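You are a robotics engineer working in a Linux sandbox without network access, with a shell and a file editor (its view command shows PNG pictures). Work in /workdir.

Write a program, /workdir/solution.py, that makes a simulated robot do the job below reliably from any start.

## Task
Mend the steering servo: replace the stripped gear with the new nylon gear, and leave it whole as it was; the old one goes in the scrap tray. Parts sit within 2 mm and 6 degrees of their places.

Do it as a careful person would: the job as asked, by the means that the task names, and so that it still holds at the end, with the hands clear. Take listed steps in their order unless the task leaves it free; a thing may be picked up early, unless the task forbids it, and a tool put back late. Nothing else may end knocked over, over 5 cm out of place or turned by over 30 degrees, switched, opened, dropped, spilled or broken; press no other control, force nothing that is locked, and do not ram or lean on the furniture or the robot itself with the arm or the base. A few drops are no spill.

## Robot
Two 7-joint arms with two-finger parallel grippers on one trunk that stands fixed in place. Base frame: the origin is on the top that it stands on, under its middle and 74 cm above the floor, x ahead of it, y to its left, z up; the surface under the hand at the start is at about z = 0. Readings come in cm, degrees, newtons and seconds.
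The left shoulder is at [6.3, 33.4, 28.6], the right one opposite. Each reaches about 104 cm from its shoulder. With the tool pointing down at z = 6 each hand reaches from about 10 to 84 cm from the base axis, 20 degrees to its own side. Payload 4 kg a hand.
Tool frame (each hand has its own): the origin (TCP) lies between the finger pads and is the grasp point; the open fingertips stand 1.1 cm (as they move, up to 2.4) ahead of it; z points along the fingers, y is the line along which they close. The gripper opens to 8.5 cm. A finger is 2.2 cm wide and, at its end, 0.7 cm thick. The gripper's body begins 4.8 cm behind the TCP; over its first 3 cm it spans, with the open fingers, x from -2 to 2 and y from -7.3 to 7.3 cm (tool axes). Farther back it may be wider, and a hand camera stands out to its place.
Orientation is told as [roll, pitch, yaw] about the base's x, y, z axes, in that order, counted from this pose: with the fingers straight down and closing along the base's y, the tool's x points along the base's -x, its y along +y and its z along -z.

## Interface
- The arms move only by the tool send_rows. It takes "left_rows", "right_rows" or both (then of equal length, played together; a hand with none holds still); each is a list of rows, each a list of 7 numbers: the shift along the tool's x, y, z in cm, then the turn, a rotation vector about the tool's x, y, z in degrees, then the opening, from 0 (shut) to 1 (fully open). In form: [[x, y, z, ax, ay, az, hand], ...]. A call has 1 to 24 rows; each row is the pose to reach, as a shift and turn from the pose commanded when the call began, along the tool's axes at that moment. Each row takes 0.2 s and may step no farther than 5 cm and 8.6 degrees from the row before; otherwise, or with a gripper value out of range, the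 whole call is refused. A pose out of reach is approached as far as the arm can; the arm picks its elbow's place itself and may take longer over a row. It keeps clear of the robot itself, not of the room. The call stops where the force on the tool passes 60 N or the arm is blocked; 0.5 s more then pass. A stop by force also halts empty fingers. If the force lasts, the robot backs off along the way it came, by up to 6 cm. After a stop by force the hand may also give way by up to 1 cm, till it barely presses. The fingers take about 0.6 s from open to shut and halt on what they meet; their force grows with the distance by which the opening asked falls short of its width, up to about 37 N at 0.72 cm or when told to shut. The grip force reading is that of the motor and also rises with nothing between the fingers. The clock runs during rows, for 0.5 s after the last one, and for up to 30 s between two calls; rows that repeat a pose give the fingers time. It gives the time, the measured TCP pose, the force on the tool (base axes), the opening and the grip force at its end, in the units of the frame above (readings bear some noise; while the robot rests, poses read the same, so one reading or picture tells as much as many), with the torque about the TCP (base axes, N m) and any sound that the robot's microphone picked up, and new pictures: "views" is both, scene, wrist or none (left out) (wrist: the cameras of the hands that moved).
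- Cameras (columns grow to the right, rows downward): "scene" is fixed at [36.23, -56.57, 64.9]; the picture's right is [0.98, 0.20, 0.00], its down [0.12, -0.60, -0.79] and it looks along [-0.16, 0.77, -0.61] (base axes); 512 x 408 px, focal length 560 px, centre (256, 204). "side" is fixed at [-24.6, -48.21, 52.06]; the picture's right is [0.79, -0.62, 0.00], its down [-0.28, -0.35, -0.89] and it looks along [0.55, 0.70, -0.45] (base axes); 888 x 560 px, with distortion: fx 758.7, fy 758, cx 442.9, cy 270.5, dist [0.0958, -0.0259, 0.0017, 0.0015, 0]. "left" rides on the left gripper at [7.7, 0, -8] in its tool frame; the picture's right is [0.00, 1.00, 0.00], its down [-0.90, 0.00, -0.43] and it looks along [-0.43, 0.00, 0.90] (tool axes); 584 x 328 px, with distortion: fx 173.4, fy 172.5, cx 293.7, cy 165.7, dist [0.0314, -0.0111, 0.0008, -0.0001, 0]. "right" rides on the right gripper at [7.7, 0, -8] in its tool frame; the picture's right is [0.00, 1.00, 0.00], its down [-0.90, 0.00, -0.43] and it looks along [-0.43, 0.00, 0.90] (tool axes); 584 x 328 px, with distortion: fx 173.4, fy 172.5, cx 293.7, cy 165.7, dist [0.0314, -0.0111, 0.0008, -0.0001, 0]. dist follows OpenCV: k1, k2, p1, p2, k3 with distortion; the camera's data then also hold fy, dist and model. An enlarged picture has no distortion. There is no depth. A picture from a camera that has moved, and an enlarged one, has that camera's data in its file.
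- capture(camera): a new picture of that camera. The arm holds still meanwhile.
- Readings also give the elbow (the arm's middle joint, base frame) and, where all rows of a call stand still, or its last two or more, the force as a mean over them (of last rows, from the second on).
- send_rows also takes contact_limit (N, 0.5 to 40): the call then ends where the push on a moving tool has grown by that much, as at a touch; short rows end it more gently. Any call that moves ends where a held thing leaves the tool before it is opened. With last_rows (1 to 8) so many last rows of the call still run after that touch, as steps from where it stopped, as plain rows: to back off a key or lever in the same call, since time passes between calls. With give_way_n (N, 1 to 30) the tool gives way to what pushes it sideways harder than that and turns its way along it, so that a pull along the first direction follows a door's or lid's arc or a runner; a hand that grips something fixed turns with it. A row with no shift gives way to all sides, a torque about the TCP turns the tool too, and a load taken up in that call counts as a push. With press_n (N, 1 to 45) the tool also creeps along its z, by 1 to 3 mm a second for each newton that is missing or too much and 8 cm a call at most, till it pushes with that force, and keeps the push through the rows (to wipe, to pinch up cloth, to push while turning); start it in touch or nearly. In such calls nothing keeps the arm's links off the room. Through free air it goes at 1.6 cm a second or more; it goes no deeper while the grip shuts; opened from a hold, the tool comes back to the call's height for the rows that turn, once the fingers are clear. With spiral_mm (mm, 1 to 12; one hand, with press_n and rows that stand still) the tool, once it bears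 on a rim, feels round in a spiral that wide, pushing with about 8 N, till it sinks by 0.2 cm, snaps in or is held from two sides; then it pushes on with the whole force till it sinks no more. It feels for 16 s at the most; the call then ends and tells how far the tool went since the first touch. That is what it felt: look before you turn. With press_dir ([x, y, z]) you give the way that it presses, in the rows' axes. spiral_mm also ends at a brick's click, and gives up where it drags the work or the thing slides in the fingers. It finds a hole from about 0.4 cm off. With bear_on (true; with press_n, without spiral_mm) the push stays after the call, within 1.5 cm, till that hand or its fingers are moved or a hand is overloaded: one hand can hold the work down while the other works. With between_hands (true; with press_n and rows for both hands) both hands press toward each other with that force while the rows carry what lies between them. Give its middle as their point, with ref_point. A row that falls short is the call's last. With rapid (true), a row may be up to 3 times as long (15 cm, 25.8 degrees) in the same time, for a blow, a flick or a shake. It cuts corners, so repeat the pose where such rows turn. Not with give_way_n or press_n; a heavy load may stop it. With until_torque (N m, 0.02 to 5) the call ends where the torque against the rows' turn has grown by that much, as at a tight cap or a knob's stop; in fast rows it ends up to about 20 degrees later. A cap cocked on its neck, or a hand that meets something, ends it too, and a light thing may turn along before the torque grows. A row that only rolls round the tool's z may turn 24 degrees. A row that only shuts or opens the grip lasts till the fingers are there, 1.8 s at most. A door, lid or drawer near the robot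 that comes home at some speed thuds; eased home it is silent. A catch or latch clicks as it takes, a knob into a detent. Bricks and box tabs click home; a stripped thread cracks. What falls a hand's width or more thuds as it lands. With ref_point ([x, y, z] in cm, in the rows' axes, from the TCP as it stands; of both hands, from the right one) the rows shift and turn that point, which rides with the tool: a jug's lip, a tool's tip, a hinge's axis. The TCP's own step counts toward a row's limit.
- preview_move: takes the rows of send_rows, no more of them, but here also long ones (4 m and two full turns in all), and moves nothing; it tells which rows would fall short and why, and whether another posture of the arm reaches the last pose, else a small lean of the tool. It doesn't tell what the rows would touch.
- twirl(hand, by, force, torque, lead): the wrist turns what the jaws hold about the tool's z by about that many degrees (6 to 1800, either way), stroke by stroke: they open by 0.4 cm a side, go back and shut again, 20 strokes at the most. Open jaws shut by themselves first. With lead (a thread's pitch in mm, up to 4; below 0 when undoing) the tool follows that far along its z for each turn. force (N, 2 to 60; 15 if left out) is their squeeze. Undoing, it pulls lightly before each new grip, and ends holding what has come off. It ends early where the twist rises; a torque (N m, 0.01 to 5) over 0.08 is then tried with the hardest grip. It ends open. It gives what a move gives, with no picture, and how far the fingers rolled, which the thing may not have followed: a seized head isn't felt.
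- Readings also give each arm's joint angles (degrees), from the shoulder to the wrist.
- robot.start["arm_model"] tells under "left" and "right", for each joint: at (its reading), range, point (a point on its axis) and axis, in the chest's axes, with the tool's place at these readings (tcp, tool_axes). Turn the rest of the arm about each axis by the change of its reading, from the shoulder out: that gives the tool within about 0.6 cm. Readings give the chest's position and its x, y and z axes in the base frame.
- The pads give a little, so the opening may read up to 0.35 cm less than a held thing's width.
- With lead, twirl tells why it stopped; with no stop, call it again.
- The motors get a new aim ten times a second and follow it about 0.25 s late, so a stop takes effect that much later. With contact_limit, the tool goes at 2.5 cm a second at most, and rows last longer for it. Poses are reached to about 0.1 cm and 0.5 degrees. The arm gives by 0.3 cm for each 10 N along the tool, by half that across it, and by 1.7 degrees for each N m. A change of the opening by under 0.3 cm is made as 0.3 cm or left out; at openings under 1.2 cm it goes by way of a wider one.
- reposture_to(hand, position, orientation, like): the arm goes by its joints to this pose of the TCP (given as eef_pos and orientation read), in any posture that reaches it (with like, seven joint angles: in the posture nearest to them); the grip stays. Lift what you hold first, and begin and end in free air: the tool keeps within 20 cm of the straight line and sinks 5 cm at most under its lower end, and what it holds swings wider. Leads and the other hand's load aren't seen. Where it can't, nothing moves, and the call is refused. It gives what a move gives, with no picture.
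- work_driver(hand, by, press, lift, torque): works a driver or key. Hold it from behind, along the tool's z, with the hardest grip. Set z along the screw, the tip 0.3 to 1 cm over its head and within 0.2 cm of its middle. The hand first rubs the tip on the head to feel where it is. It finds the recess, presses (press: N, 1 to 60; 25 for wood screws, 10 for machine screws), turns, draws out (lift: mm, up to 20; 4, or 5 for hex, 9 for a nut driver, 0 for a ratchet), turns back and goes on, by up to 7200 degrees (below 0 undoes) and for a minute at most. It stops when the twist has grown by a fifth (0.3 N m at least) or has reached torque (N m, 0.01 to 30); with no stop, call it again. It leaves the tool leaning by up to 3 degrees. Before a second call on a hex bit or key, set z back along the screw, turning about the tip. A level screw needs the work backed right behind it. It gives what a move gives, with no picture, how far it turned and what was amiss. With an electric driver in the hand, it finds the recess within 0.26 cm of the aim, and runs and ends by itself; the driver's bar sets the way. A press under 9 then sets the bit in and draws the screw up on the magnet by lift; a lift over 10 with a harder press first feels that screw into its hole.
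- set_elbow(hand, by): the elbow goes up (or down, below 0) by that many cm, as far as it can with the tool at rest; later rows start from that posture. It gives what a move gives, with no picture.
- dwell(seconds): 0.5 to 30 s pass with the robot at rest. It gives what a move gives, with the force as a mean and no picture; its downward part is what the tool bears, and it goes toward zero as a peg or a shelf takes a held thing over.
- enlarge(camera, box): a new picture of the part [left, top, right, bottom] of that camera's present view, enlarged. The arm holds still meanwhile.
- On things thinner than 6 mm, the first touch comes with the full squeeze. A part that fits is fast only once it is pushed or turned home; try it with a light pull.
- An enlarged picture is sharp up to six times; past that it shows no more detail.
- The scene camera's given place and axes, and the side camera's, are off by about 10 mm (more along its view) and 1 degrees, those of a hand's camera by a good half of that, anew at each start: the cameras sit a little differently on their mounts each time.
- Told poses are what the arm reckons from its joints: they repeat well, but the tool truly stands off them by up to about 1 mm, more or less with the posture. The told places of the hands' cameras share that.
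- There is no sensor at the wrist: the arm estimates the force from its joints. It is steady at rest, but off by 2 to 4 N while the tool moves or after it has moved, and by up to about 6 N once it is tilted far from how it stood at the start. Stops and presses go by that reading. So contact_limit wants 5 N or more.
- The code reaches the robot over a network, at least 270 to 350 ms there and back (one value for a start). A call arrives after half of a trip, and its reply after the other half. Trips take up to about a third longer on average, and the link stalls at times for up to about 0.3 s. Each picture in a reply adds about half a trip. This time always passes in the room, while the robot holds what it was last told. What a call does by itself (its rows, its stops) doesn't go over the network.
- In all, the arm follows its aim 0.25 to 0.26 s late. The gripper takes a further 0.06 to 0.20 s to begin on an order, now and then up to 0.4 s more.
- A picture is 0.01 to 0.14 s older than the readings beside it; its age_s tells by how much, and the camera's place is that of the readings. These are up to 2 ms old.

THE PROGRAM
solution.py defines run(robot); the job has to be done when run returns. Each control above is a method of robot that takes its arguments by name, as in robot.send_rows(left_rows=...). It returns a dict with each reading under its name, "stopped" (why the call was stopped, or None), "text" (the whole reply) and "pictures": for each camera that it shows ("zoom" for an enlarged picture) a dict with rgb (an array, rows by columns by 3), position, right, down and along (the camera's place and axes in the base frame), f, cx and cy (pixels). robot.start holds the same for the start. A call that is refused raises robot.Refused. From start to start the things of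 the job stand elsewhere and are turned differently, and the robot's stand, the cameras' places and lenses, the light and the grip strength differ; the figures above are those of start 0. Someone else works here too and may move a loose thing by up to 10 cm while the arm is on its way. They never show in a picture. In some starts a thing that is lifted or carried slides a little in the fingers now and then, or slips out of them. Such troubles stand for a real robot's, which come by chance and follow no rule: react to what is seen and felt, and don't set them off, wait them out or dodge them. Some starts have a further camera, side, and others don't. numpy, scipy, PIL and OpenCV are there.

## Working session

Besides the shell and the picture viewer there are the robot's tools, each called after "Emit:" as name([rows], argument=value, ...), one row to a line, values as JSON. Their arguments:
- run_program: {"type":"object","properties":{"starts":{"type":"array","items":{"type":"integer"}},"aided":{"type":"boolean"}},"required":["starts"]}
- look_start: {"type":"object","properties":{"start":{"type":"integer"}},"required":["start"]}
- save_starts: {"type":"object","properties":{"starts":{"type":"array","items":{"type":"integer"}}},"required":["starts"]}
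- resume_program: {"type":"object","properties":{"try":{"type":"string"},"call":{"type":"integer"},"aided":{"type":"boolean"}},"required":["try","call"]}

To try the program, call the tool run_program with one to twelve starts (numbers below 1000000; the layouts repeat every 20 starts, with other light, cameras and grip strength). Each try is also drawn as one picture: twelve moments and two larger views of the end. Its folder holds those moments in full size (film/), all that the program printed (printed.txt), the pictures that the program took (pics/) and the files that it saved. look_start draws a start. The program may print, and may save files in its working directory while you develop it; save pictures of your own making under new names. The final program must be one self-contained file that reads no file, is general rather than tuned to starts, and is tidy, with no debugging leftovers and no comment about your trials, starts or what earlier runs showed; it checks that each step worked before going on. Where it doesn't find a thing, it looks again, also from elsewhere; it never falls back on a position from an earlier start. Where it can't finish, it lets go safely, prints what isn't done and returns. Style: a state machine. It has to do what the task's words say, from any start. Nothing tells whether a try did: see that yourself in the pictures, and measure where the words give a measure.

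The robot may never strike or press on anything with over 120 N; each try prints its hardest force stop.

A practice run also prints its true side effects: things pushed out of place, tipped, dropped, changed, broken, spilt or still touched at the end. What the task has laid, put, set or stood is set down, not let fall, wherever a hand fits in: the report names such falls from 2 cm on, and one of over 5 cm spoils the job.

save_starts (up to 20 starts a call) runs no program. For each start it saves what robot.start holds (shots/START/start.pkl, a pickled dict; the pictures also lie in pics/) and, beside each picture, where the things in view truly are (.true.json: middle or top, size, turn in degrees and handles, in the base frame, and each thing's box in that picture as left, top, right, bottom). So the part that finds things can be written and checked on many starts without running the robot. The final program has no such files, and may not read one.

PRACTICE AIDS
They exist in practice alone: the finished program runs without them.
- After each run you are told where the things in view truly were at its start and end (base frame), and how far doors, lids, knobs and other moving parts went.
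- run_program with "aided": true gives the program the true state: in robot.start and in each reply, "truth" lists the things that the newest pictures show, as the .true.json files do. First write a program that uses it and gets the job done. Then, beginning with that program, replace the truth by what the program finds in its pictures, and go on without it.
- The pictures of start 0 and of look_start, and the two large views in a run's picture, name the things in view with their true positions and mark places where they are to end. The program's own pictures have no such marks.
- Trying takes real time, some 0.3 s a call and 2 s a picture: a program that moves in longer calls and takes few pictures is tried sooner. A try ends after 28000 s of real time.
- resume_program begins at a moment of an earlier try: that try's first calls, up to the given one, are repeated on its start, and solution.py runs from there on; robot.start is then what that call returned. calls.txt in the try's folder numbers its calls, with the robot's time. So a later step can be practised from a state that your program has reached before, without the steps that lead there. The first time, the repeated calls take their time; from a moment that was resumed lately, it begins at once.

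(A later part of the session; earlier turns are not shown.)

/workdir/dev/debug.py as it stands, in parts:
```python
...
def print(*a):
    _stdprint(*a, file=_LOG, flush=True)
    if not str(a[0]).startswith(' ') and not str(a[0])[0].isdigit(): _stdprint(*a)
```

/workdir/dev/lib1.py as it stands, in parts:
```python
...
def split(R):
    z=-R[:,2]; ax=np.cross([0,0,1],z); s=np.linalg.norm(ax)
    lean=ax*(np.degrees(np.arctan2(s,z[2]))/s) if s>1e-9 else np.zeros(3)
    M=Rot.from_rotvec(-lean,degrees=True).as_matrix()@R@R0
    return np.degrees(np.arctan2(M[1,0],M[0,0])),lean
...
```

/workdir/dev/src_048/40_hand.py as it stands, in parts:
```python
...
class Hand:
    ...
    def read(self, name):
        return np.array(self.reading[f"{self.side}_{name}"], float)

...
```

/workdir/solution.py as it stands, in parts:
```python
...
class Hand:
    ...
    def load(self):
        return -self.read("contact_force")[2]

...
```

Emit:
run_program(starts=[172,173,174,175,176,177,178,179,180,189,193,198])

```text
start 172: the program ran to its end; ended at 552 s after 339 calls; force stops 0; side effects: none; picture: runs/050_start172/film.png
truly, at the start (base frame, cm): steering servo middle [34.3, 14.0, 4.2], turned -136.0 degrees; nylon gear middle [21.4, 7.0, 1.9], turned 140.0 degrees; gear cover middle [34.4, 14.1, 6.5], turned -136.0 degrees; blue servo horn middle [33.1, 12.8, 8.5], turned -136.0 degrees; scrap tray top [28.0, -3.4, 1.5], turned 89.0 degrees; leaflet middle [51.6, -9.1, 13.3], turned -138.0 degrees; scrap tray middle [28.0, -3.4, 2.4], turned 89.0 degrees; repair board middle [32.8, 9.1, 1.4], turned -124.0 degrees; teal club t-shirt middle [69.5, 43.9, 4.3], its own corners (two of the hem, then the upper outer ends) [[77.9, 53.2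, 0.9], [69.2, 41.3, 0.2], [69.0, 58.2, 0.3], [79.7, 45.3, 0.1]], the middle of its top edge [58.3, 36.7, 1.1], 13% lying open
truly, at the end (base frame, cm): steering servo middle [34.3, 14.0, 4.2], turned -135.0 degrees; nylon gear middle [34.3, 14.0, 6.3], turned 74.0 degrees; gear cover middle [34.4, 14.2, 6.5], turned -135.0 degrees; blue servo horn middle [33.1, 12.9, 8.5], turned -135.0 degrees; stripped gear middle [28.1, -3.3, 2.3], turned 179.0 degrees; scrap tray top [28.0, -3.3, 1.5], turned 89.0 degrees; repair board middle [32.8, 9.2, 1.4], turned -124.0 degrees; scrap tray middle [28.0, -3.3, 2.4], turned 89.0 degrees; leaflet middle [51.6, -9.1, 13.3], turned -138.0 degrees
CARRY: the nylon gear left the fingers
APPROACH: the right hand did not get where it was sent
The servo is mended.

start 173: the program ran to its end; ended at 496 s after 303 calls; force stops 0; side effects: none; picture: runs/050_start173/film.png
truly, at the start (base frame, cm): steering servo middle [26.7, 8.4, 4.2], turned -85.0 degrees; nylon gear middle [15.6, -5.9, 0.8], turned -14.0 degrees; gear cover middle [26.6, 8.6, 6.5], turned -85.0 degrees; blue servo horn middle [26.8, 6.8, 8.5], turned -85.0 degrees; scrap tray top [17.1, -15.9, 1.2], turned -117.0 degrees; leaflet middle [51.8, -2.0, 13.3], turned -89.0 degrees; repair board middle [25.7, -1.9, 1.4], turned -80.0 degrees; teal club t-shirt middle [28.1, 50.2, 4.3], its own corners (two of the hem, then the upper outer ends) [[27.5, 62.7, 0.9], [29.7, 48.2, 0.2], [17.6, 59.9, 0.3], [34.4, 58.4, 0.1]], the middle of its top edge [25.3, 37.2, 1.1], 13% lying open; scrap tray middle [17.0, -16.0, 2.1], turned -117.0 degrees
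truly, at the end (base frame, cm): steering servo middle [26.7, 8.4, 4.2], turned -85.0 degrees; nylon gear middle [26.7, 8.4, 6.3], turned 65.0 degrees; gear cover middle [26.7, 8.6, 6.5], turned -85.0 degrees; blue servo horn middle [26.8, 6.7, 8.5], turned -85.0 degrees; stripped gear middle [13.7, -17.6, 1.6], turned -171.0 degrees; scrap tray top [15.6, -17.5, 1.1], turned -103.0 degrees; repair board middle [25.8, -1.9, 1.4], turned -80.0 degrees; leaflet middle [51.8, -2.0, 13.3], turned -89.0 degrees; scrap tray middle [15.5, -17.5, 2.0], turned -103.0 degrees; teal club t-shirt middle [28.1, 50.2, 4.3], its own corners (two of the hem, then the upper outer ends) [[27.5, 62.7, 0.9], [29.7, 48.2, 0.2], [17.6, 59.9, 0.3], [34.4, 58.4, 0.1]], the middle of its top edge [25.3, 37.2, 1.1], 13% lying open
RELEASE: the stripped gear is not where it was
The servo is mended.

start 174: the program ran to its end; ended at 419 s after 273 calls; force stops 0; side effects: none; picture: runs/050_start174/film.png
truly, at the start (base frame, cm): steering servo middle [29.3, 2.9, 4.2], turned -129.0 degrees; nylon gear middle [11.8, 3.9, 0.8], turned 175.0 degrees; gear cover middle [29.4, 3.0, 6.5], turned -129.0 degrees; blue servo horn middle [28.2, 1.6, 8.5], turned -129.0 degrees; scrap tray top [24.4, -11.9, 1.5], turned -52.0 degrees; leaflet middle [46.1, -13.6, 13.3], turned -135.0 degrees; scrap tray middle [24.4, -11.9, 2.4], turned -52.0 degrees; repair board middle [28.9, 0.7, 1.4], turned -137.0 degrees; teal club t-shirt middle [62.4, 36.8, 4.3], its own corners (two of the hem, then the upper outer ends) [[70.8, 46.1, 0.9], [62.2, 34.3, 0.2], [61.9, 51.2, 0.3], [72.7, 38.2, 0.1]], the middle of its top edge [51.2, 29.7, 1.1], 13% lying open
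truly, at the end (base frame, cm): steering servo middle [29.3, 2.9, 4.2], turned -129.0 degrees; nylon gear middle [29.3, 2.9, 6.3], turned 111.0 degrees; gear cover middle [29.4, 3.0, 6.5], turned -129.0 degrees; blue servo horn middle [28.3, 1.6, 8.5], turned -129.0 degrees; stripped gear middle [24.4, -11.9, 2.3], turned -141.0 degrees; scrap tray top [24.4, -11.9, 1.5], turned -52.0 degrees; repair board middle [28.9, 0.8, 1.4], turned -137.0 degrees; leaflet middle [46.1, -13.6, 13.3], turned -135.0 degrees; scrap tray middle [24.4, -11.9, 2.4], turned -52.0 degrees
The servo is mended.

start 175: the program ran to its end; ended at 428 s after 269 calls; force stops 0; side effects: none; picture: runs/050_start175/film.png
truly, at the start (base frame, cm): steering servo middle [41.0, 11.2, 4.2], turned -129.0 degrees; nylon gear middle [22.3, 12.2, 0.8], turned -149.0 degrees; gear cover middle [41.1, 11.4, 6.5], turned -129.0 degrees; blue servo horn middle [39.9, 9.9, 8.5], turned -129.0 degrees; scrap tray top [29.8, -5.9, 1.5], turned -153.0 degrees; leaflet middle [51.9, -8.2, 13.3], turned -134.0 degrees; scrap tray middle [29.8, -5.9, 2.4], turned -153.0 degrees; repair board middle [35.4, 7.3, 1.4], turned -132.0 degrees; teal club t-shirt middle [69.5, 43.9, 4.3], its own corners (two of the hem, then the upper outer ends) [[77.9, 53.2, 0.9], [69.2, 41.3, 0.2], [69.0, 58.2, 0.3], [79.7, 45.3, 0.1]], the middle of its top edge [58.3, 36.7, 1.1], 13% lying open
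truly, at the end (base frame, cm): steering servo middle [40.9, 11.1, 4.2], turned -129.0 degrees; nylon gear middle [40.9, 11.1, 6.3], turned 111.0 degrees; gear cover middle [41.1, 11.2, 6.5], turned -129.0 degrees; blue servo horn middle [39.9, 9.7, 8.5], turned -129.0 degrees; stripped gear middle [29.9, -5.9, 2.3], turned -60.0 degrees; scrap tray top [29.8, -5.9, 1.5], turned -153.0 degrees; repair board middle [35.4, 7.3, 1.4], turned -132.0 degrees; leaflet middle [51.9, -8.2, 13.3], turned -134.0 degrees; scrap tray middle [29.8, -5.9, 2.4], turned -153.0 degrees
The servo is mended.

start 176: the program ran to its end; ended at 436 s after 272 calls; force stops 0; side effects: none; picture: runs/050_start176/film.png
truly, at the start (base frame, cm): steering servo middle [38.2, 16.9, 4.2], turned -167.0 degrees; nylon gear middle [22.5, 14.4, 0.9], turned -16.0 degrees; gear cover middle [38.4, 16.9, 6.5], turned -167.0 degrees; blue servo horn middle [36.5, 16.5, 8.5], turned -167.0 degrees; scrap tray top [32.5, 3.1, 1.5], turned -80.0 degrees; leaflet middle [49.2, -10.6, 13.3], turned -138.0 degrees; teal club t-shirt middle [69.5, 43.9, 4.3], its own corners (two of the hem, then the upper outer ends) [[77.9, 53.2, 0.9], [69.2, 41.3, 0.2], [69.0, 58.2, 0.3], [79.7, 45.3, 0.1]], the middle of its top edge [58.3, 36.7, 1.1], 13% lying open; scrap tray middle [32.5, 3.1, 2.4], turned -80.0 degrees; repair board middle [33.2, 11.7, 1.4], turned -125.0 degrees
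truly, at the end (base frame, cm): steering servo middle [38.2, 16.9, 4.2], turned -167.0 degrees; nylon gear middle [38.2, 16.9, 6.3], turned 13.0 degrees; gear cover middle [38.4, 16.9, 6.5], turned -167.0 degrees; blue servo horn middle [36.5, 16.5, 8.5], turned -167.0 degrees; stripped gear middle [32.6, 3.1, 2.3], turned -179.0 degrees; scrap tray top [32.5, 3.1, 1.5], turned -80.0 degrees; repair board middle [33.3, 11.7, 1.4], turned -125.0 degrees; scrap tray middle [32.5, 3.1, 2.4], turned -80.0 degrees; leaflet middle [49.2, -10.6, 13.3], turned -138.0 degrees
The servo is mended.

start 177: the program ran to its end; ended at 467 s after 293 calls; force stops 0; side effects: none; picture: runs/050_start177/film.png
truly, at the start (base frame, cm): steering servo middle [33.5, 8.5, 4.2], turned -87.0 degrees; nylon gear middle [19.5, -17.7, 1.9], turned -100.0 degrees; gear cover middle [33.5, 8.7, 6.5], turned -87.0 degrees; blue servo horn middle [33.6, 6.8, 8.5], turned -87.0 degrees; scrap tray top [17.6, -9.4, 1.3], turned 178.0 degrees; leaflet middle [53.0, -1.1, 13.3], turned -91.0 degrees; repair board middle [29.1, 1.4, 1.4], turned -95.0 degrees; scrap tray middle [17.4, -9.3, 2.2], turned 178.0 degrees; teal club t-shirt middle [28.1, 50.2, 4.3], its own corners (two of the hem, then the upper outer ends) [[27.5, 62.7, 0.9], [29.7, 48.2, 0.2], [17.6, 59.9, 0.3], [34.4, 58.4, 0.1]], the middle of its top edge [25.3, 37.2, 1.1], 13% lying open
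truly, at the end (base frame, cm): steering servo middle [33.4, 8.5, 4.2], turned -87.0 degrees; nylon gear middle [33.4, 8.4, 6.3], turned -57.0 degrees; gear cover middle [33.4, 8.7, 6.5], turned -87.0 degrees; blue servo horn middle [33.5, 6.8, 8.5], turned -87.0 degrees; stripped gear middle [14.0, -8.8, 1.7], turned -105.0 degrees; scrap tray top [15.4, -9.1, 1.0], turned 175.0 degrees; repair board middle [29.1, 1.4, 1.4], turned -95.0 degrees; leaflet middle [53.0, -1.1, 13.3], turned -91.0 degrees; scrap tray middle [15.3, -9.1, 1.9], turned 175.0 degrees; teal club t-shirt middle [28.1, 50.2, 4.3], its own corners (two of the hem, then the upper outer ends) [[27.5, 62.7, 0.9], [29.7, 48.2, 0.2], [17.6, 59.9, 0.3], [34.4, 58.4, 0.1]], the middle of its top edge [25.3, 37.2, 1.1], 13% lying open
APPROACH: the servo horn is not where it was
The servo is mended.

start 178: the program ran to its end; ended at 429 s after 274 calls; force stops 0; side effects: none; picture: runs/050_start178/film.png
truly, at the start (base frame, cm): steering servo middle [24.7, 5.5, 4.2], turned -82.0 degrees; nylon gear middle [25.4, -5.6, 1.9], turned 79.0 degrees; gear cover middle [24.7, 5.7, 6.5], turned -82.0 degrees; blue servo horn middle [24.9, 3.8, 8.5], turned -82.0 degrees; scrap tray top [13.1, -12.7, 1.2], turned -160.0 degrees; leaflet middle [54.5, 2.7, 13.3], turned -90.0 degrees; repair board middle [26.6, 0.9, 1.4], turned -97.0 degrees; teal club t-shirt middle [28.1, 50.2, 4.3], its own corners (two of the hem, then the upper outer ends) [[27.4, 62.7, 0.9], [29.7, 48.2, 0.2], [17.6, 59.9, 0.3], [34.4, 58.4, 0.1]], the middle of its top edge [25.3, 37.2, 1.1], 13% lying open; scrap tray middle [12.9, -12.7, 2.0], turned -160.0 degrees
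truly, at the end (base frame, cm): steering servo middle [24.6, 5.5, 4.2], turned -82.0 degrees; nylon gear middle [24.6, 5.5, 6.3], turned 98.0 degrees; gear cover middle [24.6, 5.7, 6.5], turned -82.0 degrees; blue servo horn middle [24.9, 3.8, 8.5], turned -82.0 degrees; stripped gear middle [10.1, -10.5, 1.6], turned -106.0 degrees; scrap tray top [11.5, -11.1, 1.0], turned 177.0 degrees; repair board middle [26.6, 0.9, 1.4], turned -97.0 degrees; scrap tray middle [11.4, -11.1, 1.9], turned 177.0 degrees; leaflet middle [54.5, 2.7, 13.3], turned -90.0 degrees; teal club t-shirt middle [28.1, 50.2, 4.3], its own corners (two of the hem, then the upper outer ends) [[27.4, 62.7, 0.9], [29.7, 48.2, 0.2], [17.6, 59.9, 0.3], [34.4, 58.4, 0.1]], the middle of its top edge [25.3, 37.2, 1.1], 13% lying open
The servo is mended.

start 179: the program ran to its end; ended at 490 s after 308 calls; force stops 0; side effects: none; picture: runs/050_start179/film.png
truly, at the start (base frame, cm): steering servo middle [31.3, 14.5, 4.2], turned -138.0 degrees; nylon gear middle [19.0, 8.3, 1.9], turned -60.0 degrees; gear cover middle [31.5, 14.6, 6.5], turned -138.0 degrees; blue servo horn middle [30.1, 13.3, 8.5], turned -138.0 degrees; scrap tray top [27.7, -2.6, 1.5], turned -96.0 degrees; teal club t-shirt middle [69.5, 43.9, 4.3], its own corners (two of the hem, then the upper outer ends) [[77.9, 53.2, 0.9], [69.2, 41.3, 0.2], [69.0, 58.2, 0.3], [79.7, 45.3, 0.1]], the middle of its top edge [58.3, 36.7, 1.1], 13% lying open; leaflet middle [51.6, -8.5, 13.3], turned -139.0 degrees; scrap tray middle [27.7, -2.6, 2.4], turned -96.0 degrees; repair board middle [30.1, 7.4, 1.4], turned -134.0 degrees
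truly, at the end (base frame, cm): steering servo middle [31.4, 14.3, 4.2], turned -138.0 degrees; nylon gear middle [31.4, 14.3, 6.3], turned -79.0 degrees; gear cover middle [31.5, 14.5, 6.5], turned -138.0 degrees; blue servo horn middle [30.1, 13.2, 8.5], turned -138.0 degrees; stripped gear middle [27.7, -2.6, 2.3], turned 179.0 degrees; scrap tray top [27.7, -2.6, 1.5], turned -96.0 degrees; repair board middle [30.1, 7.4, 1.4], turned -134.0 degrees; scrap tray middle [27.7, -2.6, 2.4], turned -96.0 degrees; leaflet middle [51.6, -8.5, 13.3], turned -139.0 degrees
GRASP: the fingers did not close on the servo horn
The servo is mended.

start 180: the program ran to its end; ended at 442 s after 294 calls; force stops 0; side effects: none; picture: runs/050_start180/film.png
truly, at the start (base frame, cm): steering servo middle [27.2, 9.8, 4.2], turned -100.0 degrees; nylon gear middle [23.6, -11.6, 1.9], turned -4.0 degrees; gear cover middle [27.3, 10.0, 6.5], turned -100.0 degrees; blue servo horn middle [26.9, 8.1, 8.5], turned -100.0 degrees; scrap tray top [14.4, -2.9, 1.1], turned -15.0 degrees; leaflet middle [50.9, 12.0, 13.3], turned -94.0 degrees; repair board middle [25.9, 6.4, 1.4], turned -86.0 degrees; scrap tray middle [14.3, -2.9, 2.0], turned -15.0 degrees; teal club t-shirt middle [28.2, 60.2, 4.3], its own corners (two of the hem, then the upper outer ends) [[27.5, 72.7, 0.9], [29.8, 58.2, 0.2], [17.6, 69.9, 0.3], [34.4, 68.4, 0.1]], the middle of its top edge [25.3, 47.2, 1.1], 13% lying open
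truly, at the end (base frame, cm): steering servo middle [27.2, 9.8, 4.2], turned -100.0 degrees; nylon gear middle [27.2, 9.8, 6.3], turned 20.0 degrees; gear cover middle [27.3, 10.0, 6.5], turned -100.0 degrees; blue servo horn middle [27.0, 8.1, 8.5], turned -99.0 degrees; stripped gear middle [12.7, -4.3, 1.7], turned -95.0 degrees; scrap tray top [13.1, -4.0, 1.0], turned 1.0 degrees; repair board middle [25.9, 6.4, 1.4], turned -86.0 degrees; leaflet middle [50.9, 12.0, 13.3], turned -94.0 degrees; scrap tray middle [13.0, -4.1, 1.9], turned 1.0 degrees; teal club t-shirt middle [28.2, 60.2, 4.3], its own corners (two of the hem, then the upper outer ends) [[27.5, 72.7, 0.9], [29.8, 58.2, 0.2], [17.6, 69.9, 0.3], [34.4, 68.4, 0.1]], the middle of its top edge [25.3, 47.2, 1.1], 13% lying open
CALIBRATE: the views of the right camera do not agree
The servo is mended.

start 189: the program ran to its end; ended at 470 s after 304 calls; force stops 0; side effects: none; picture: runs/050_start189/film.png
truly, at the start (base frame, cm): steering servo middle [30.5, 13.5, 4.2], turned -126.0 degrees; nylon gear middle [20.1, -9.3, 1.9], turned 2.0 degrees; gear cover middle [30.6, 13.7, 6.5], turned -126.0 degrees; blue servo horn middle [29.5, 12.2, 8.5], turned -126.0 degrees; scrap tray top [13.6, 1.6, 1.1], turned 114.0 degrees; leaflet middle [53.6, 7.2, 13.3], turned -90.0 degrees; teal club t-shirt middle [28.2, 60.2, 4.3], its own corners (two of the hem, then the upper outer ends) [[27.5, 72.7, 0.9], [29.8, 58.2, 0.2], [17.6, 69.9, 0.3], [34.4, 68.4, 0.1]], the middle of its top edge [25.3, 47.2, 1.1], 13% lying open; repair board middle [27.3, 6.5, 1.4], turned -100.0 degrees
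truly, at the end (base frame, cm): steering servo middle [30.5, 13.6, 4.2], turned -126.0 degrees; nylon gear middle [30.5, 13.6, 6.3], turned 24.0 degrees; gear cover middle [30.6, 13.8, 6.5], turned -126.0 degrees; blue servo horn middle [29.5, 12.2, 8.5], turned -126.0 degrees; stripped gear middle [12.1, 3.9, 1.7], turned -170.0 degrees; scrap tray top [13.8, 3.1, 1.1], turned 102.0 degrees; repair board middle [27.3, 6.6, 1.4], turned -100.0 degrees; leaflet middle [53.6, 7.2, 13.3], turned -90.0 degrees; scrap tray middle [13.7, 3.1, 1.9], turned 102.0 degrees; teal club t-shirt middle [28.2, 60.2, 4.3], its own corners (two of the hem, then the upper outer ends) [[27.5, 72.7, 0.9], [29.8, 58.2, 0.2], [17.6, 69.9, 0.3], [34.4, 68.4, 0.1]], the middle of its top edge [25.3, 47.2, 1.1], 13% lying open
The servo is mended.

start 193: the program ran to its end; ended at 488 s after 306 calls; force stops 0; side effects: none; picture: runs/050_start193/film.png
truly, at the start (base frame, cm): steering servo middle [26.7, 8.4, 4.2], turned -85.0 degrees; nylon gear middle [15.6, -5.9, 0.8], turned -14.0 degrees; gear cover middle [26.6, 8.6, 6.5], turned -85.0 degrees; blue servo horn middle [26.8, 6.8, 8.5], turned -85.0 degrees; scrap tray top [17.1, -15.9, 1.2], turned -117.0 degrees; leaflet middle [51.8, -2.0, 13.3], turned -89.0 degrees; repair board middle [25.7, -1.9, 1.4], turned -80.0 degrees; scrap tray middle [17.0, -16.0, 2.1], turned -117.0 degrees
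truly, at the end (base frame, cm): steering servo middle [26.7, 8.4, 4.2], turned -85.0 degrees; nylon gear middle [26.7, 8.4, 6.3], turned 65.0 degrees; gear cover middle [26.6, 8.6, 6.5], turned -85.0 degrees; blue servo horn middle [26.8, 6.7, 8.5], turned -85.0 degrees; stripped gear middle [13.5, -17.1, 1.6], turned 177.0 degrees; scrap tray top [15.6, -17.4, 1.1], turned -103.0 degrees; repair board middle [25.8, -1.9, 1.4], turned -80.0 degrees; leaflet middle [51.8, -2.0, 13.3], turned -89.0 degrees; scrap tray middle [15.5, -17.4, 2.0], turned -103.0 degrees; teal club t-shirt middle [28.1, 50.2, 4.3], its own corners (two of the hem, then the upper outer ends) [[27.5, 62.7, 0.9], [29.7, 48.2, 0.2], [17.6, 59.9, 0.3], [34.4, 58.4, 0.1]], the middle of its top edge [25.3, 37.2, 1.1], 13% lying open
The servo is mended.

start 198: the program ran to its end; ended at 472 s after 289 calls; force stops 0; side effects: none; picture: runs/050_start198/film.png
truly, at the start (base frame, cm): steering servo middle [24.7, 5.5, 4.2], turned -82.0 degrees; nylon gear middle [25.4, -5.6, 1.9], turned 79.0 degrees; gear cover middle [24.7, 5.7, 6.5], turned -82.0 degrees; blue servo horn middle [24.9, 3.8, 8.5], turned -82.0 degrees; scrap tray top [13.1, -12.7, 1.2], turned -160.0 degrees; leaflet middle [54.5, 2.7, 13.3], turned -90.0 degrees; repair board middle [26.6, 0.9, 1.4], turned -97.0 degrees; teal club t-shirt middle [28.1, 50.2, 4.3], its own corners (two of the hem, then the upper outer ends) [[27.5, 62.7, 0.9], [29.7, 48.2, 0.2], [17.6, 59.9, 0.3], [34.4, 58.4, 0.1]], the middle of its top edge [25.3, 37.2, 1.1], 13% lying open
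truly, at the end (base frame, cm): steering servo middle [24.5, 5.4, 4.2], turned -82.0 degrees; nylon gear middle [24.5, 5.3, 6.3], turned 98.0 degrees; gear cover middle [24.5, 5.6, 6.5], turned -82.0 degrees; blue servo horn middle [24.8, 3.7, 8.5], turned -82.0 degrees; stripped gear middle [10.4, -11.0, 1.7], turned -108.0 degrees; scrap tray top [11.4, -11.0, 1.0], turned 176.0 degrees; repair board middle [26.6, 0.9, 1.4], turned -97.0 degrees; scrap tray middle [11.3, -11.0, 1.9], turned 176.0 degrees; leaflet middle [54.5, 2.7, 13.3], turned -90.0 degrees; teal club t-shirt middle [28.1, 50.2, 4.3], its own corners (two of the hem, then the upper outer ends) [[27.5, 62.7, 0.9], [29.7, 48.2, 0.2], [17.6, 59.9, 0.3], [34.4, 58.4, 0.1]], the middle of its top edge [25.3, 37.2, 1.1], 13% lying open
The servo is mended.
```

```bash
cd /workdir && sed -n 1,12p runs/050_start172/calls.txt | cut -c1-220; ls runs/050_start172/pics | head -8; cat runs/050_start172/pics/$(ls runs/050_start172/pics | grep zoom.json | head -1); cat dev/mont.py; cat runs/050_start172/printed.txt
```

```text
1 0.2 s preview_move
2 4.6 s send_rows
3 4.9 s preview_move
4 7.0 s send_rows
5 8.2 s send_rows
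6 8.5 s enlarge
7 9.0 s preview_move
8 10.8 s send_rows
9 12.4 s send_rows
10 12.8 s enlarge
11 16.4 s preview_move
12 17.9 s send_rows
000_left.json
000_left.png
000_right.json
000_right.png
000_scene.json
000_scene.png
000_side.json
000_side.png
{"position": [19.69, 6.78, 35.97], "right": [-0.0486, 0.9988, 0.0033], "down": [0.9007, 0.0424, 0.4324], "along": [0.4318, 0.024, -0.9017], "f": 158.0, "cx": 295.7, "cy": 167.8, "age_s": 0.042}import sys, cv2, numpy as np, glob, os
def mont(files,out,cols=3,w=None):
    ims=[cv2.imread(f) for f in files]
    H=max(i.shape[0] for i in ims); W=max(i.shape[1] for i in ims)
    o=[]
    for f,i in zip(files,ims):
        c=np.zeros((H,W,3),np.uint8); c[:i.shape[0],:i.shape[1]]=i
        if w: c=cv2.resize(c,(w,int(H*w/W)),interpolation=cv2.INTER_AREA if w<W else cv2.INTER_CUBIC)
        cv2.putText(c,os.path.basename(f)[:-4],(4,14),0,0.45,(0,255,0),1)
        o.append(c)
    while len(o)%cols: o.append(np.zeros_like(o[0]))
    cv2.imwrite(out,np.vstack([np.hstack(o[k:k+cols]) for k in range(0,len(o),cols)]))
if __name__=='__main__':
    out=sys.argv[1]; cols=int(sys.argv[2]); w=int(sys.argv[3])
    mont(sys.argv[4:],out,cols,w or None)
CARRY: the nylon gear left the fingers
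APPROACH: the right hand did not get where it was sent
The servo is mended.
```

```bash
cd /workdir && cat > dev/nylon_check.py <<'EOF'
import glob, json, cv2, numpy as np, os
S = {0:(27.2,9.8),1:(35.2,24),2:(39.9,14.8),3:(27.1,-4.2),4:(21.1,9),5:(32.1,7.8),6:(35.4,12.7),7:(32.2,18),8:(33.5,20.2),9:(30.5,13.5),10:(40.3,17.1),11:(35.3,10.5),12:(34.3,14),13:(26.7,8.4),14:(29.3,2.9),15:(41,11.2),16:(38.2,16.9),17:(33.5,8.5),18:(24.7,5.5),19:(31.3,14.5)}
tiles = []
for d in sorted(glob.glob('runs/049_*') + glob.glob('runs/050_*')):
    n = int(d.split('start')[1]); P = np.array([*S[n % 20], 6.2]); best = None
    for j in sorted(glob.glob(d + '/pics/*_zoom.json')):
        c = json.load(open(j)); q = np.array([c['right'], c['down'], c['along']]) @ (P - c['position'])
        u, v, s = c['cx'] + c['f'] * q[0] / q[2], c['cy'] + c['f'] * q[1] / q[2], c['f'] / q[2]
        if s > 40 and abs(u - 292) < 50 and abs(v - 164) < 50 and c['position'][2] > 20:
            best = (j, u, v, s)
    im = cv2.imread(best[0][:-4] + 'png'); k = 200 / (4.6 * best[3])
    t = cv2.warpAffine(im, np.float32([[k, 0, 100 - k * best[1]], [0, k, 100 - k * best[2]]]), (200, 200))
    cv2.putText(t, str(n), (3, 15), 0, 0.55, (0, 255, 0), 2); tiles.append(t)
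cv2.imwrite('dev/nylon_check.png', np.vstack([np.hstack(tiles[i:i + 6]) for i in range(0, 24, 6)]))
EOF
python dev/nylon_check.py; cmp solution.py runs/050_start198/solution.py && echo same-as-run; grep -n -i "trial\|debug\|start [0-9]\|earlier" solution.py
```

```text
same-as-runTraceback (most recent call last):
  File "/workdir/dev/nylon_check.py", line 11, in <module>
    im = cv2.imread(best[0][:-4] + 'png'); k = 200 / (4.6 * best[3])
                    ~~~~^^^
TypeError: 'NoneType' object is not subscriptable
```

View /workdir/runs/050_start172/film.png

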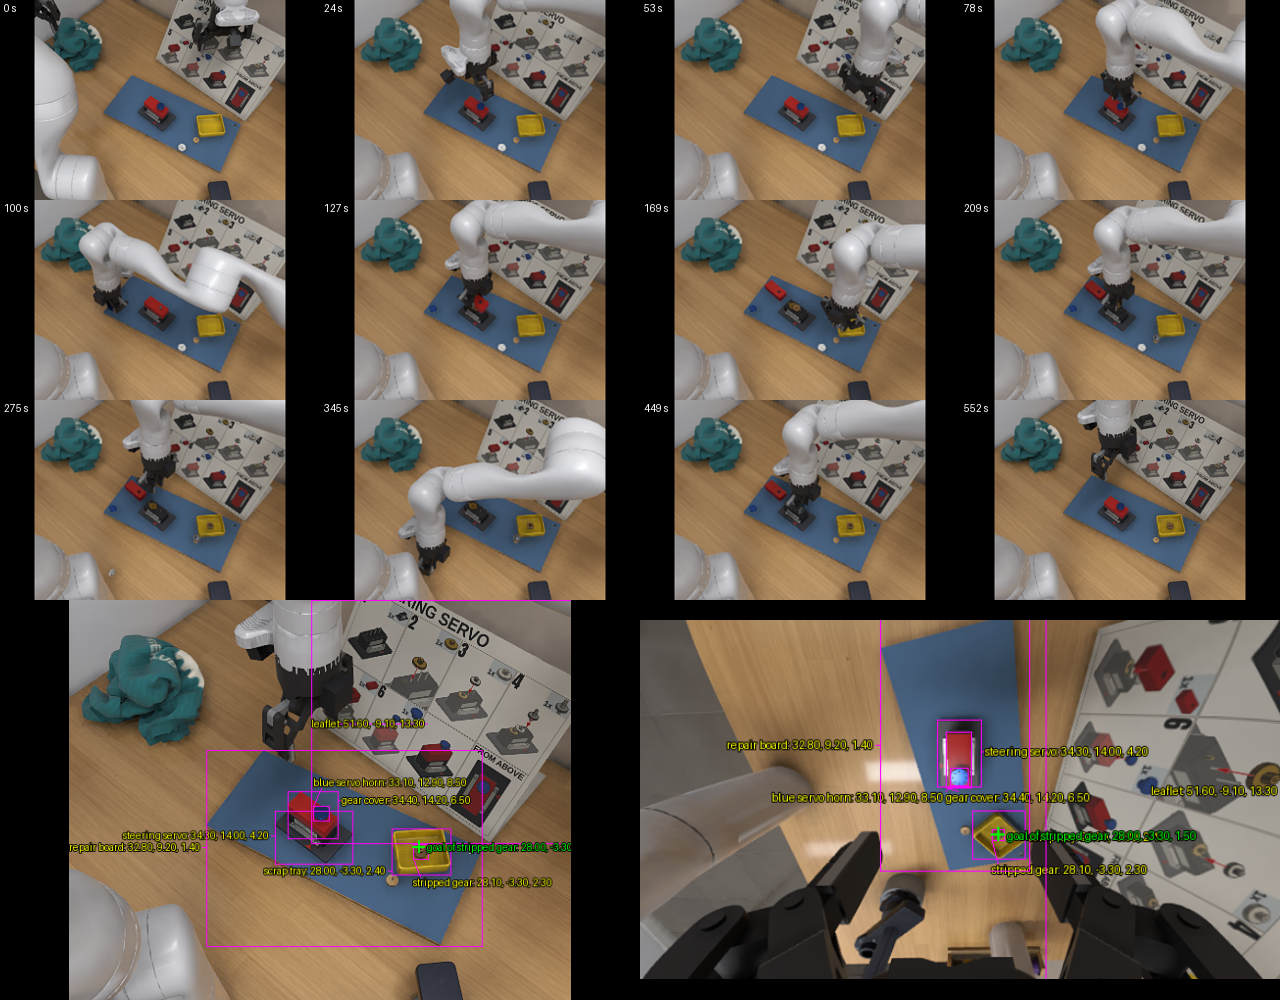

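```bash
cd /workdir && python - <<'EOF'
import glob, json, numpy as np
d='runs/050_start172'; P=np.array([34.3,14,6.2])
for j in sorted(glob.glob(d + '/pics/*_zoom.json')):
    c = json.load(open(j)); q = np.array([c['right'], c['down'], c['along']]) @ (P - c['position'])
    u, v, s = c['cx'] + c['f'] * q[0] / q[2], c['cy'] + c['f'] * q[1] / q[2], c['f'] / q[2]
    if abs(u-292)<150 and abs(v-164)<150: print(j[-13:-10], '%.0f %.0f s=%.0f z=%.1f' % (u, v, s, c['position'][2]), end=' | ')
EOF
```

```text
007 326 171 s=5 z=36.0 | 012 281 154 s=17 z=28.0 | 017 300 191 s=20 z=22.1 | 022 312 183 s=20 z=28.0 | 027 299 199 s=20 z=22.0 | 032 304 194 s=20 z=28.0 | 037 304 194 s=20 z=22.1 | 042 246 140 s=5 z=36.0 | 051 250 141 s=5 z=36.0 | 061 250 140 s=5 z=35.9 | 073 302 198 s=23 z=22.0 | 074 233 135 s=59 z=22.0 | 102 301 204 s=23 z=22.0 | 103 306 191 s=29 z=22.0 | 113 282 233 s=16 z=21.9 | 131 303 200 s=23 z=21.9 | 132 326 96 s=62 z=21.9 | 157 303 202 s=23 z=21.9 | 158 321 210 s=59 z=21.9 | 163 303 203 s=23 z=21.9 | 164 326 213 s=59 z=21.9 | 203 310 118 s=29 z=28.0 | 208 296 86 s=6 z=36.0 | 278 304 202 s=23 z=21.9 | 279 323 36 s=48 z=22.0 | 281 328 122 s=60 z=18.4 | 286 325 208 s=70 z=16.1 | 290 303 203 s=23 z=22.0 | 291 325 212 s=60 z=21.9 | 305 303 199 s=23 z=22.0 | 308 323 16 s=60 z=18.5 | 311 326 76 s=69 z=16.5 | 316 302 199 s=23 z=22.0 | 317 326 94 s=62 z=22.0 | 332 303 198 s=23 z=21.9 | 333 304 51 s=21 z=21.9 | 335 304 125 s=21 z=20.2 | 339 306 183 s=27 z=16.2 | 345 303 205 s=23 z=21.9 | 346 308 193 s=29 z=21.9 | 361 304 203 s=23 z=21.9 | 368 322 44 s=59 z=18.4 | 372 301 204 s=23 z=21.9 | 373 324 60 s=61 z=21.8 | 382 302 204 s=23 z=23.9 | 383 305 195 s=29 z=24.0 | 384 317 66 s=53 z=24.0 | 
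```

```bash
cd /workdir && python - <<'EOF'
s = open('dev/nylon_check.py').read()
a = s.index("        if s > 40"); b = s.index("    im = cv2")
s = s[:a] + """        if s > 45 and abs(u - 292) < 90 and abs(v - 164) < 90 and 21 < c['position'][2] < 23:
            mid = cv2.imread(j[:-4] + 'png')[124:204, 252:332].reshape(-1, 3).astype(float)
            if best is None or np.median(mid.min(1)) > best[4]: best = (j, 292, 164, s, np.median(mid.min(1)))
""" + s[b:]
open('dev/nylon_check.py', 'w').write(s.replace('4.6 *', '4.0 *'))
EOF
python dev/nylon_check.py && echo ok
```

```text
ok
```

View /workdir/dev/nylon_check.png

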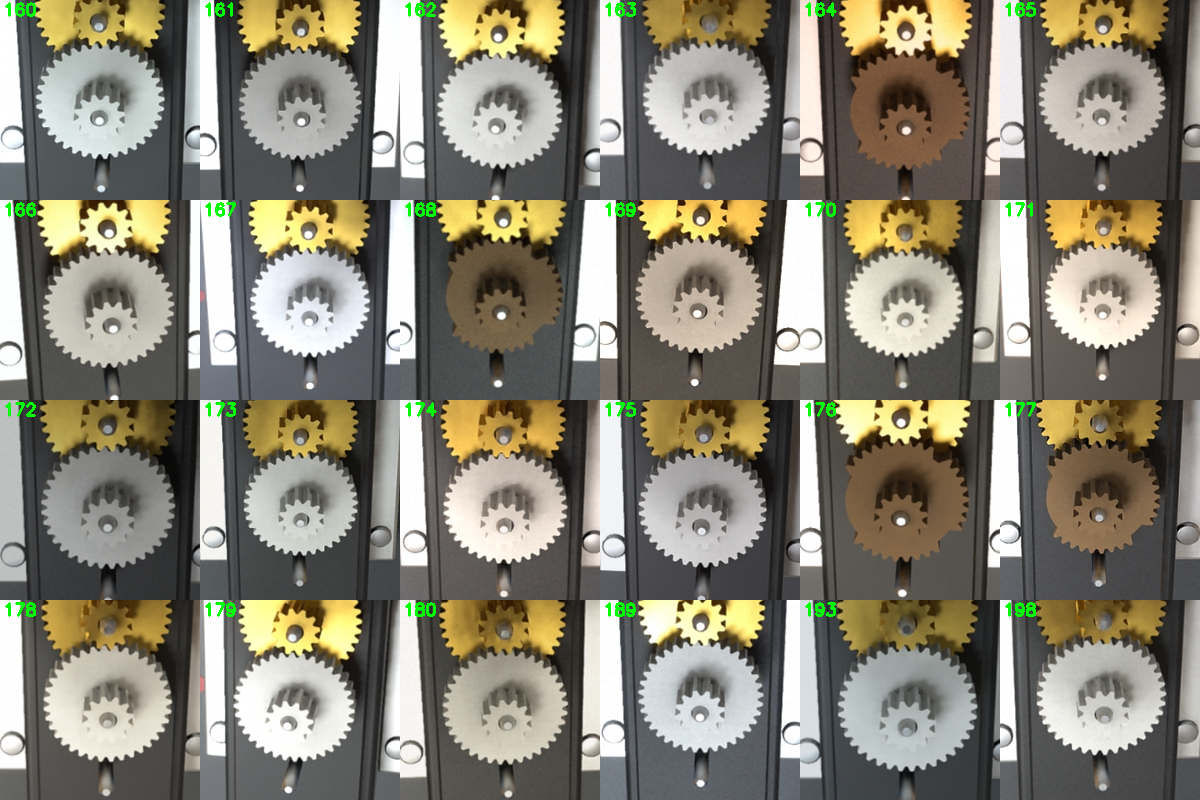

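```bash
cd /workdir && sed -i 's/abs(u - 292) < 90 and abs(v - 164) < 90/abs(u - 292) < 140 and abs(v - 164) < 150/' dev/nylon_check.py && python dev/nylon_check.py && python -c "
import cv2, numpy as np
im = cv2.imread('dev/nylon_check.png'); T = [im[200*(k//6):200*(k//6)+200, 200*(k%6):200*(k%6)+200] for k in (4, 8, 16, 17)]
cv2.imwrite('dev/nylon_check4.png', np.hstack(T))"; cmp solution.py runs/049_start160/solution.py && cmp solution.py runs/050_start198/solution.py && echo same-as-run; wc -l solution.py
```

```text
same-as-run
2065 solution.py
```

View /workdir/dev/nylon_check4.png

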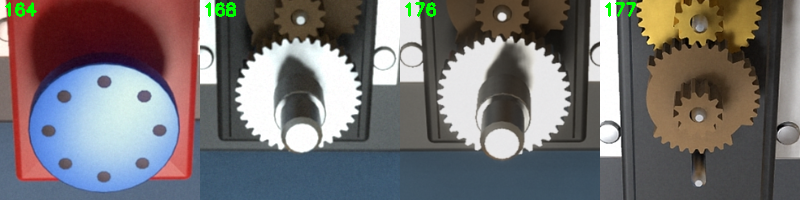

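```bash
cd /workdir && sed -i 's/abs(u - 292) < 140 and abs(v - 164) < 150/abs(u - 292) < 90 and 150 < v < 254/; s/if best is None or np.median(mid.min(1)) > best\[4\]: best/best/' dev/nylon_check.py && python dev/nylon_check.py && python -c "
import cv2, numpy as np
im = cv2.imread('dev/nylon_check.png'); T = [im[200*(k//6):200*(k//6)+200, 200*(k%6):200*(k%6)+200] for k in (4, 8, 16, 17)]
cv2.imwrite('dev/nylon_check5.png', np.hstack(T))"
```

```text
Traceback (most recent call last):
  File "/workdir/dev/nylon_check.py", line 12, in <module>
    im = cv2.imread(best[0][:-4] + 'png'); k = 200 / (4.0 * best[3])
                    ~~~~^^^
TypeError: 'NoneType' object is not subscriptable
```

View /workdir/dev/nylon_check5.png

```text
The path /workdir/dev/nylon_check5.png does not exist. Please provide a valid path.
```

```bash
cd /workdir && python - <<'EOF'
import glob, json, cv2, numpy as np
S = {4:(21.1,9),8:(33.5,20.2),16:(38.2,16.9),17:(33.5,8.5)}
rows = []
for n in (164, 168, 176, 177):
    d = glob.glob('runs/0[45][09]_start%d' % n)[0]; P = np.array([*S[n % 20], 6.2]); T = []
    for j in sorted(glob.glob(d + '/pics/*_zoom.json')):
        c = json.load(open(j)); q = np.array([c['right'], c['down'], c['along']]) @ (P - c['position'])
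        u, v, s = c['cx'] + c['f'] * q[0] / q[2], c['cy'] + c['f'] * q[1] / q[2], c['f'] / q[2]
        if s > 45 and abs(u - 292) < 150 and abs(v - 164) < 160 and 21 < c['position'][2] < 23:
            t = cv2.resize(cv2.imread(j[:-4] + 'png')[:, 128:456], (200, 200), interpolation=cv2.INTER_AREA)
            cv2.putText(t, '%d/%s' % (n, j[-13:-10]), (3, 15), 0, 0.55, (0, 255, 0), 2); T.append(t)
    rows.append(np.hstack(([np.zeros((200, 200, 3), np.uint8)] * 6 + T)[-6:]))
cv2.imwrite('dev/nylon_check6.png', np.vstack(rows))
EOF
```

```text
(no output)
```

View /workdir/dev/nylon_check6.png

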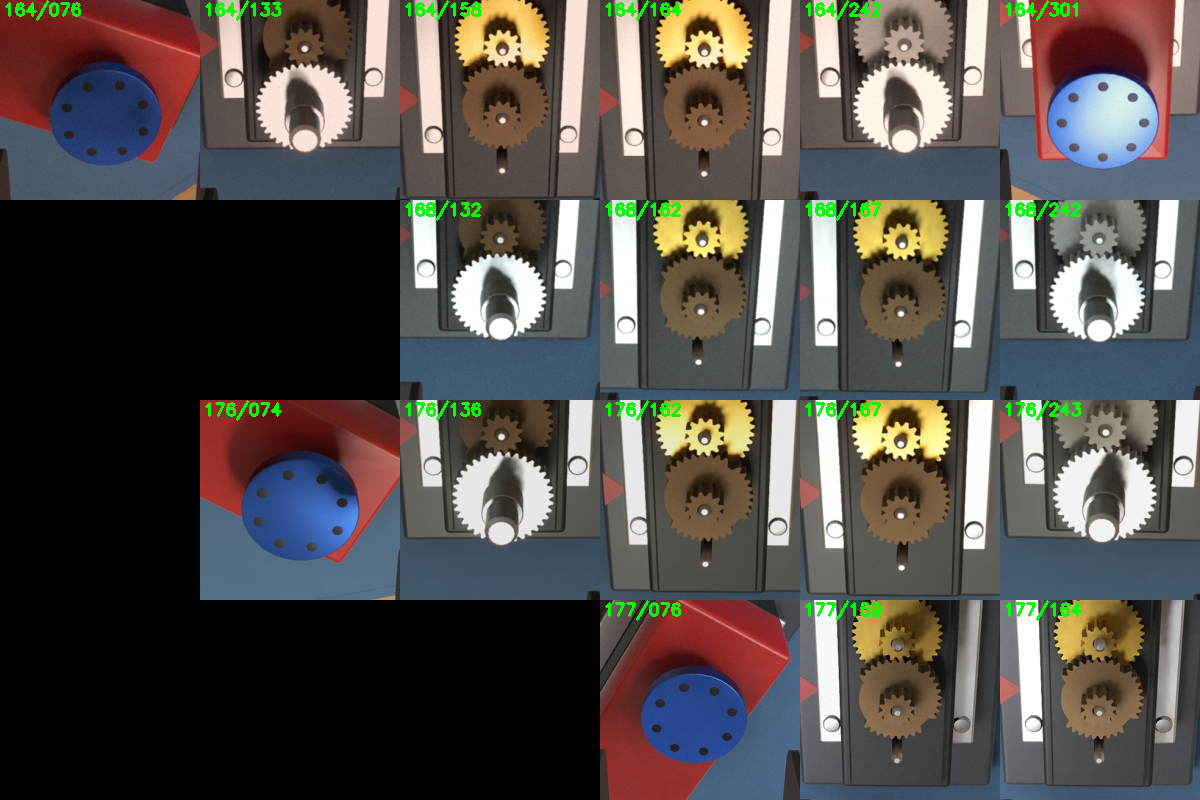

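```bash
cd /workdir && python - <<'EOF'
import glob, json, cv2, numpy as np
d = 'runs/050_start177'; P = np.array([33.5, 8.5, 6.2]); T = []
for j in sorted(glob.glob(d + '/pics/*_zoom.json')):
    c = json.load(open(j)); q = np.array([c['right'], c['down'], c['along']]) @ (P - c['position'])
    u, v, s = c['cx'] + c['f'] * q[0] / q[2], c['cy'] + c['f'] * q[1] / q[2], c['f'] / q[2]
    if 195 < int(j[-13:-10]) < 270 and s > 40 and abs(u - 292) < 200 and abs(v - 164) < 200:
        t = cv2.resize(cv2.imread(j[:-4] + 'png')[:, 128:456], (200, 200), interpolation=cv2.INTER_AREA)
        cv2.putText(t, j[-13:-10], (3, 15), 0, 0.55, (0, 255, 0), 2); T.append(t)
cv2.imwrite('dev/nylon_check7.png', np.hstack(T[:7]))
EOF
```

```text
(no output)
```

View /workdir/dev/nylon_check7.png

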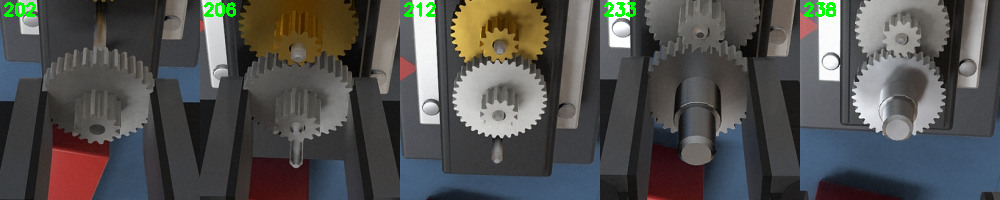

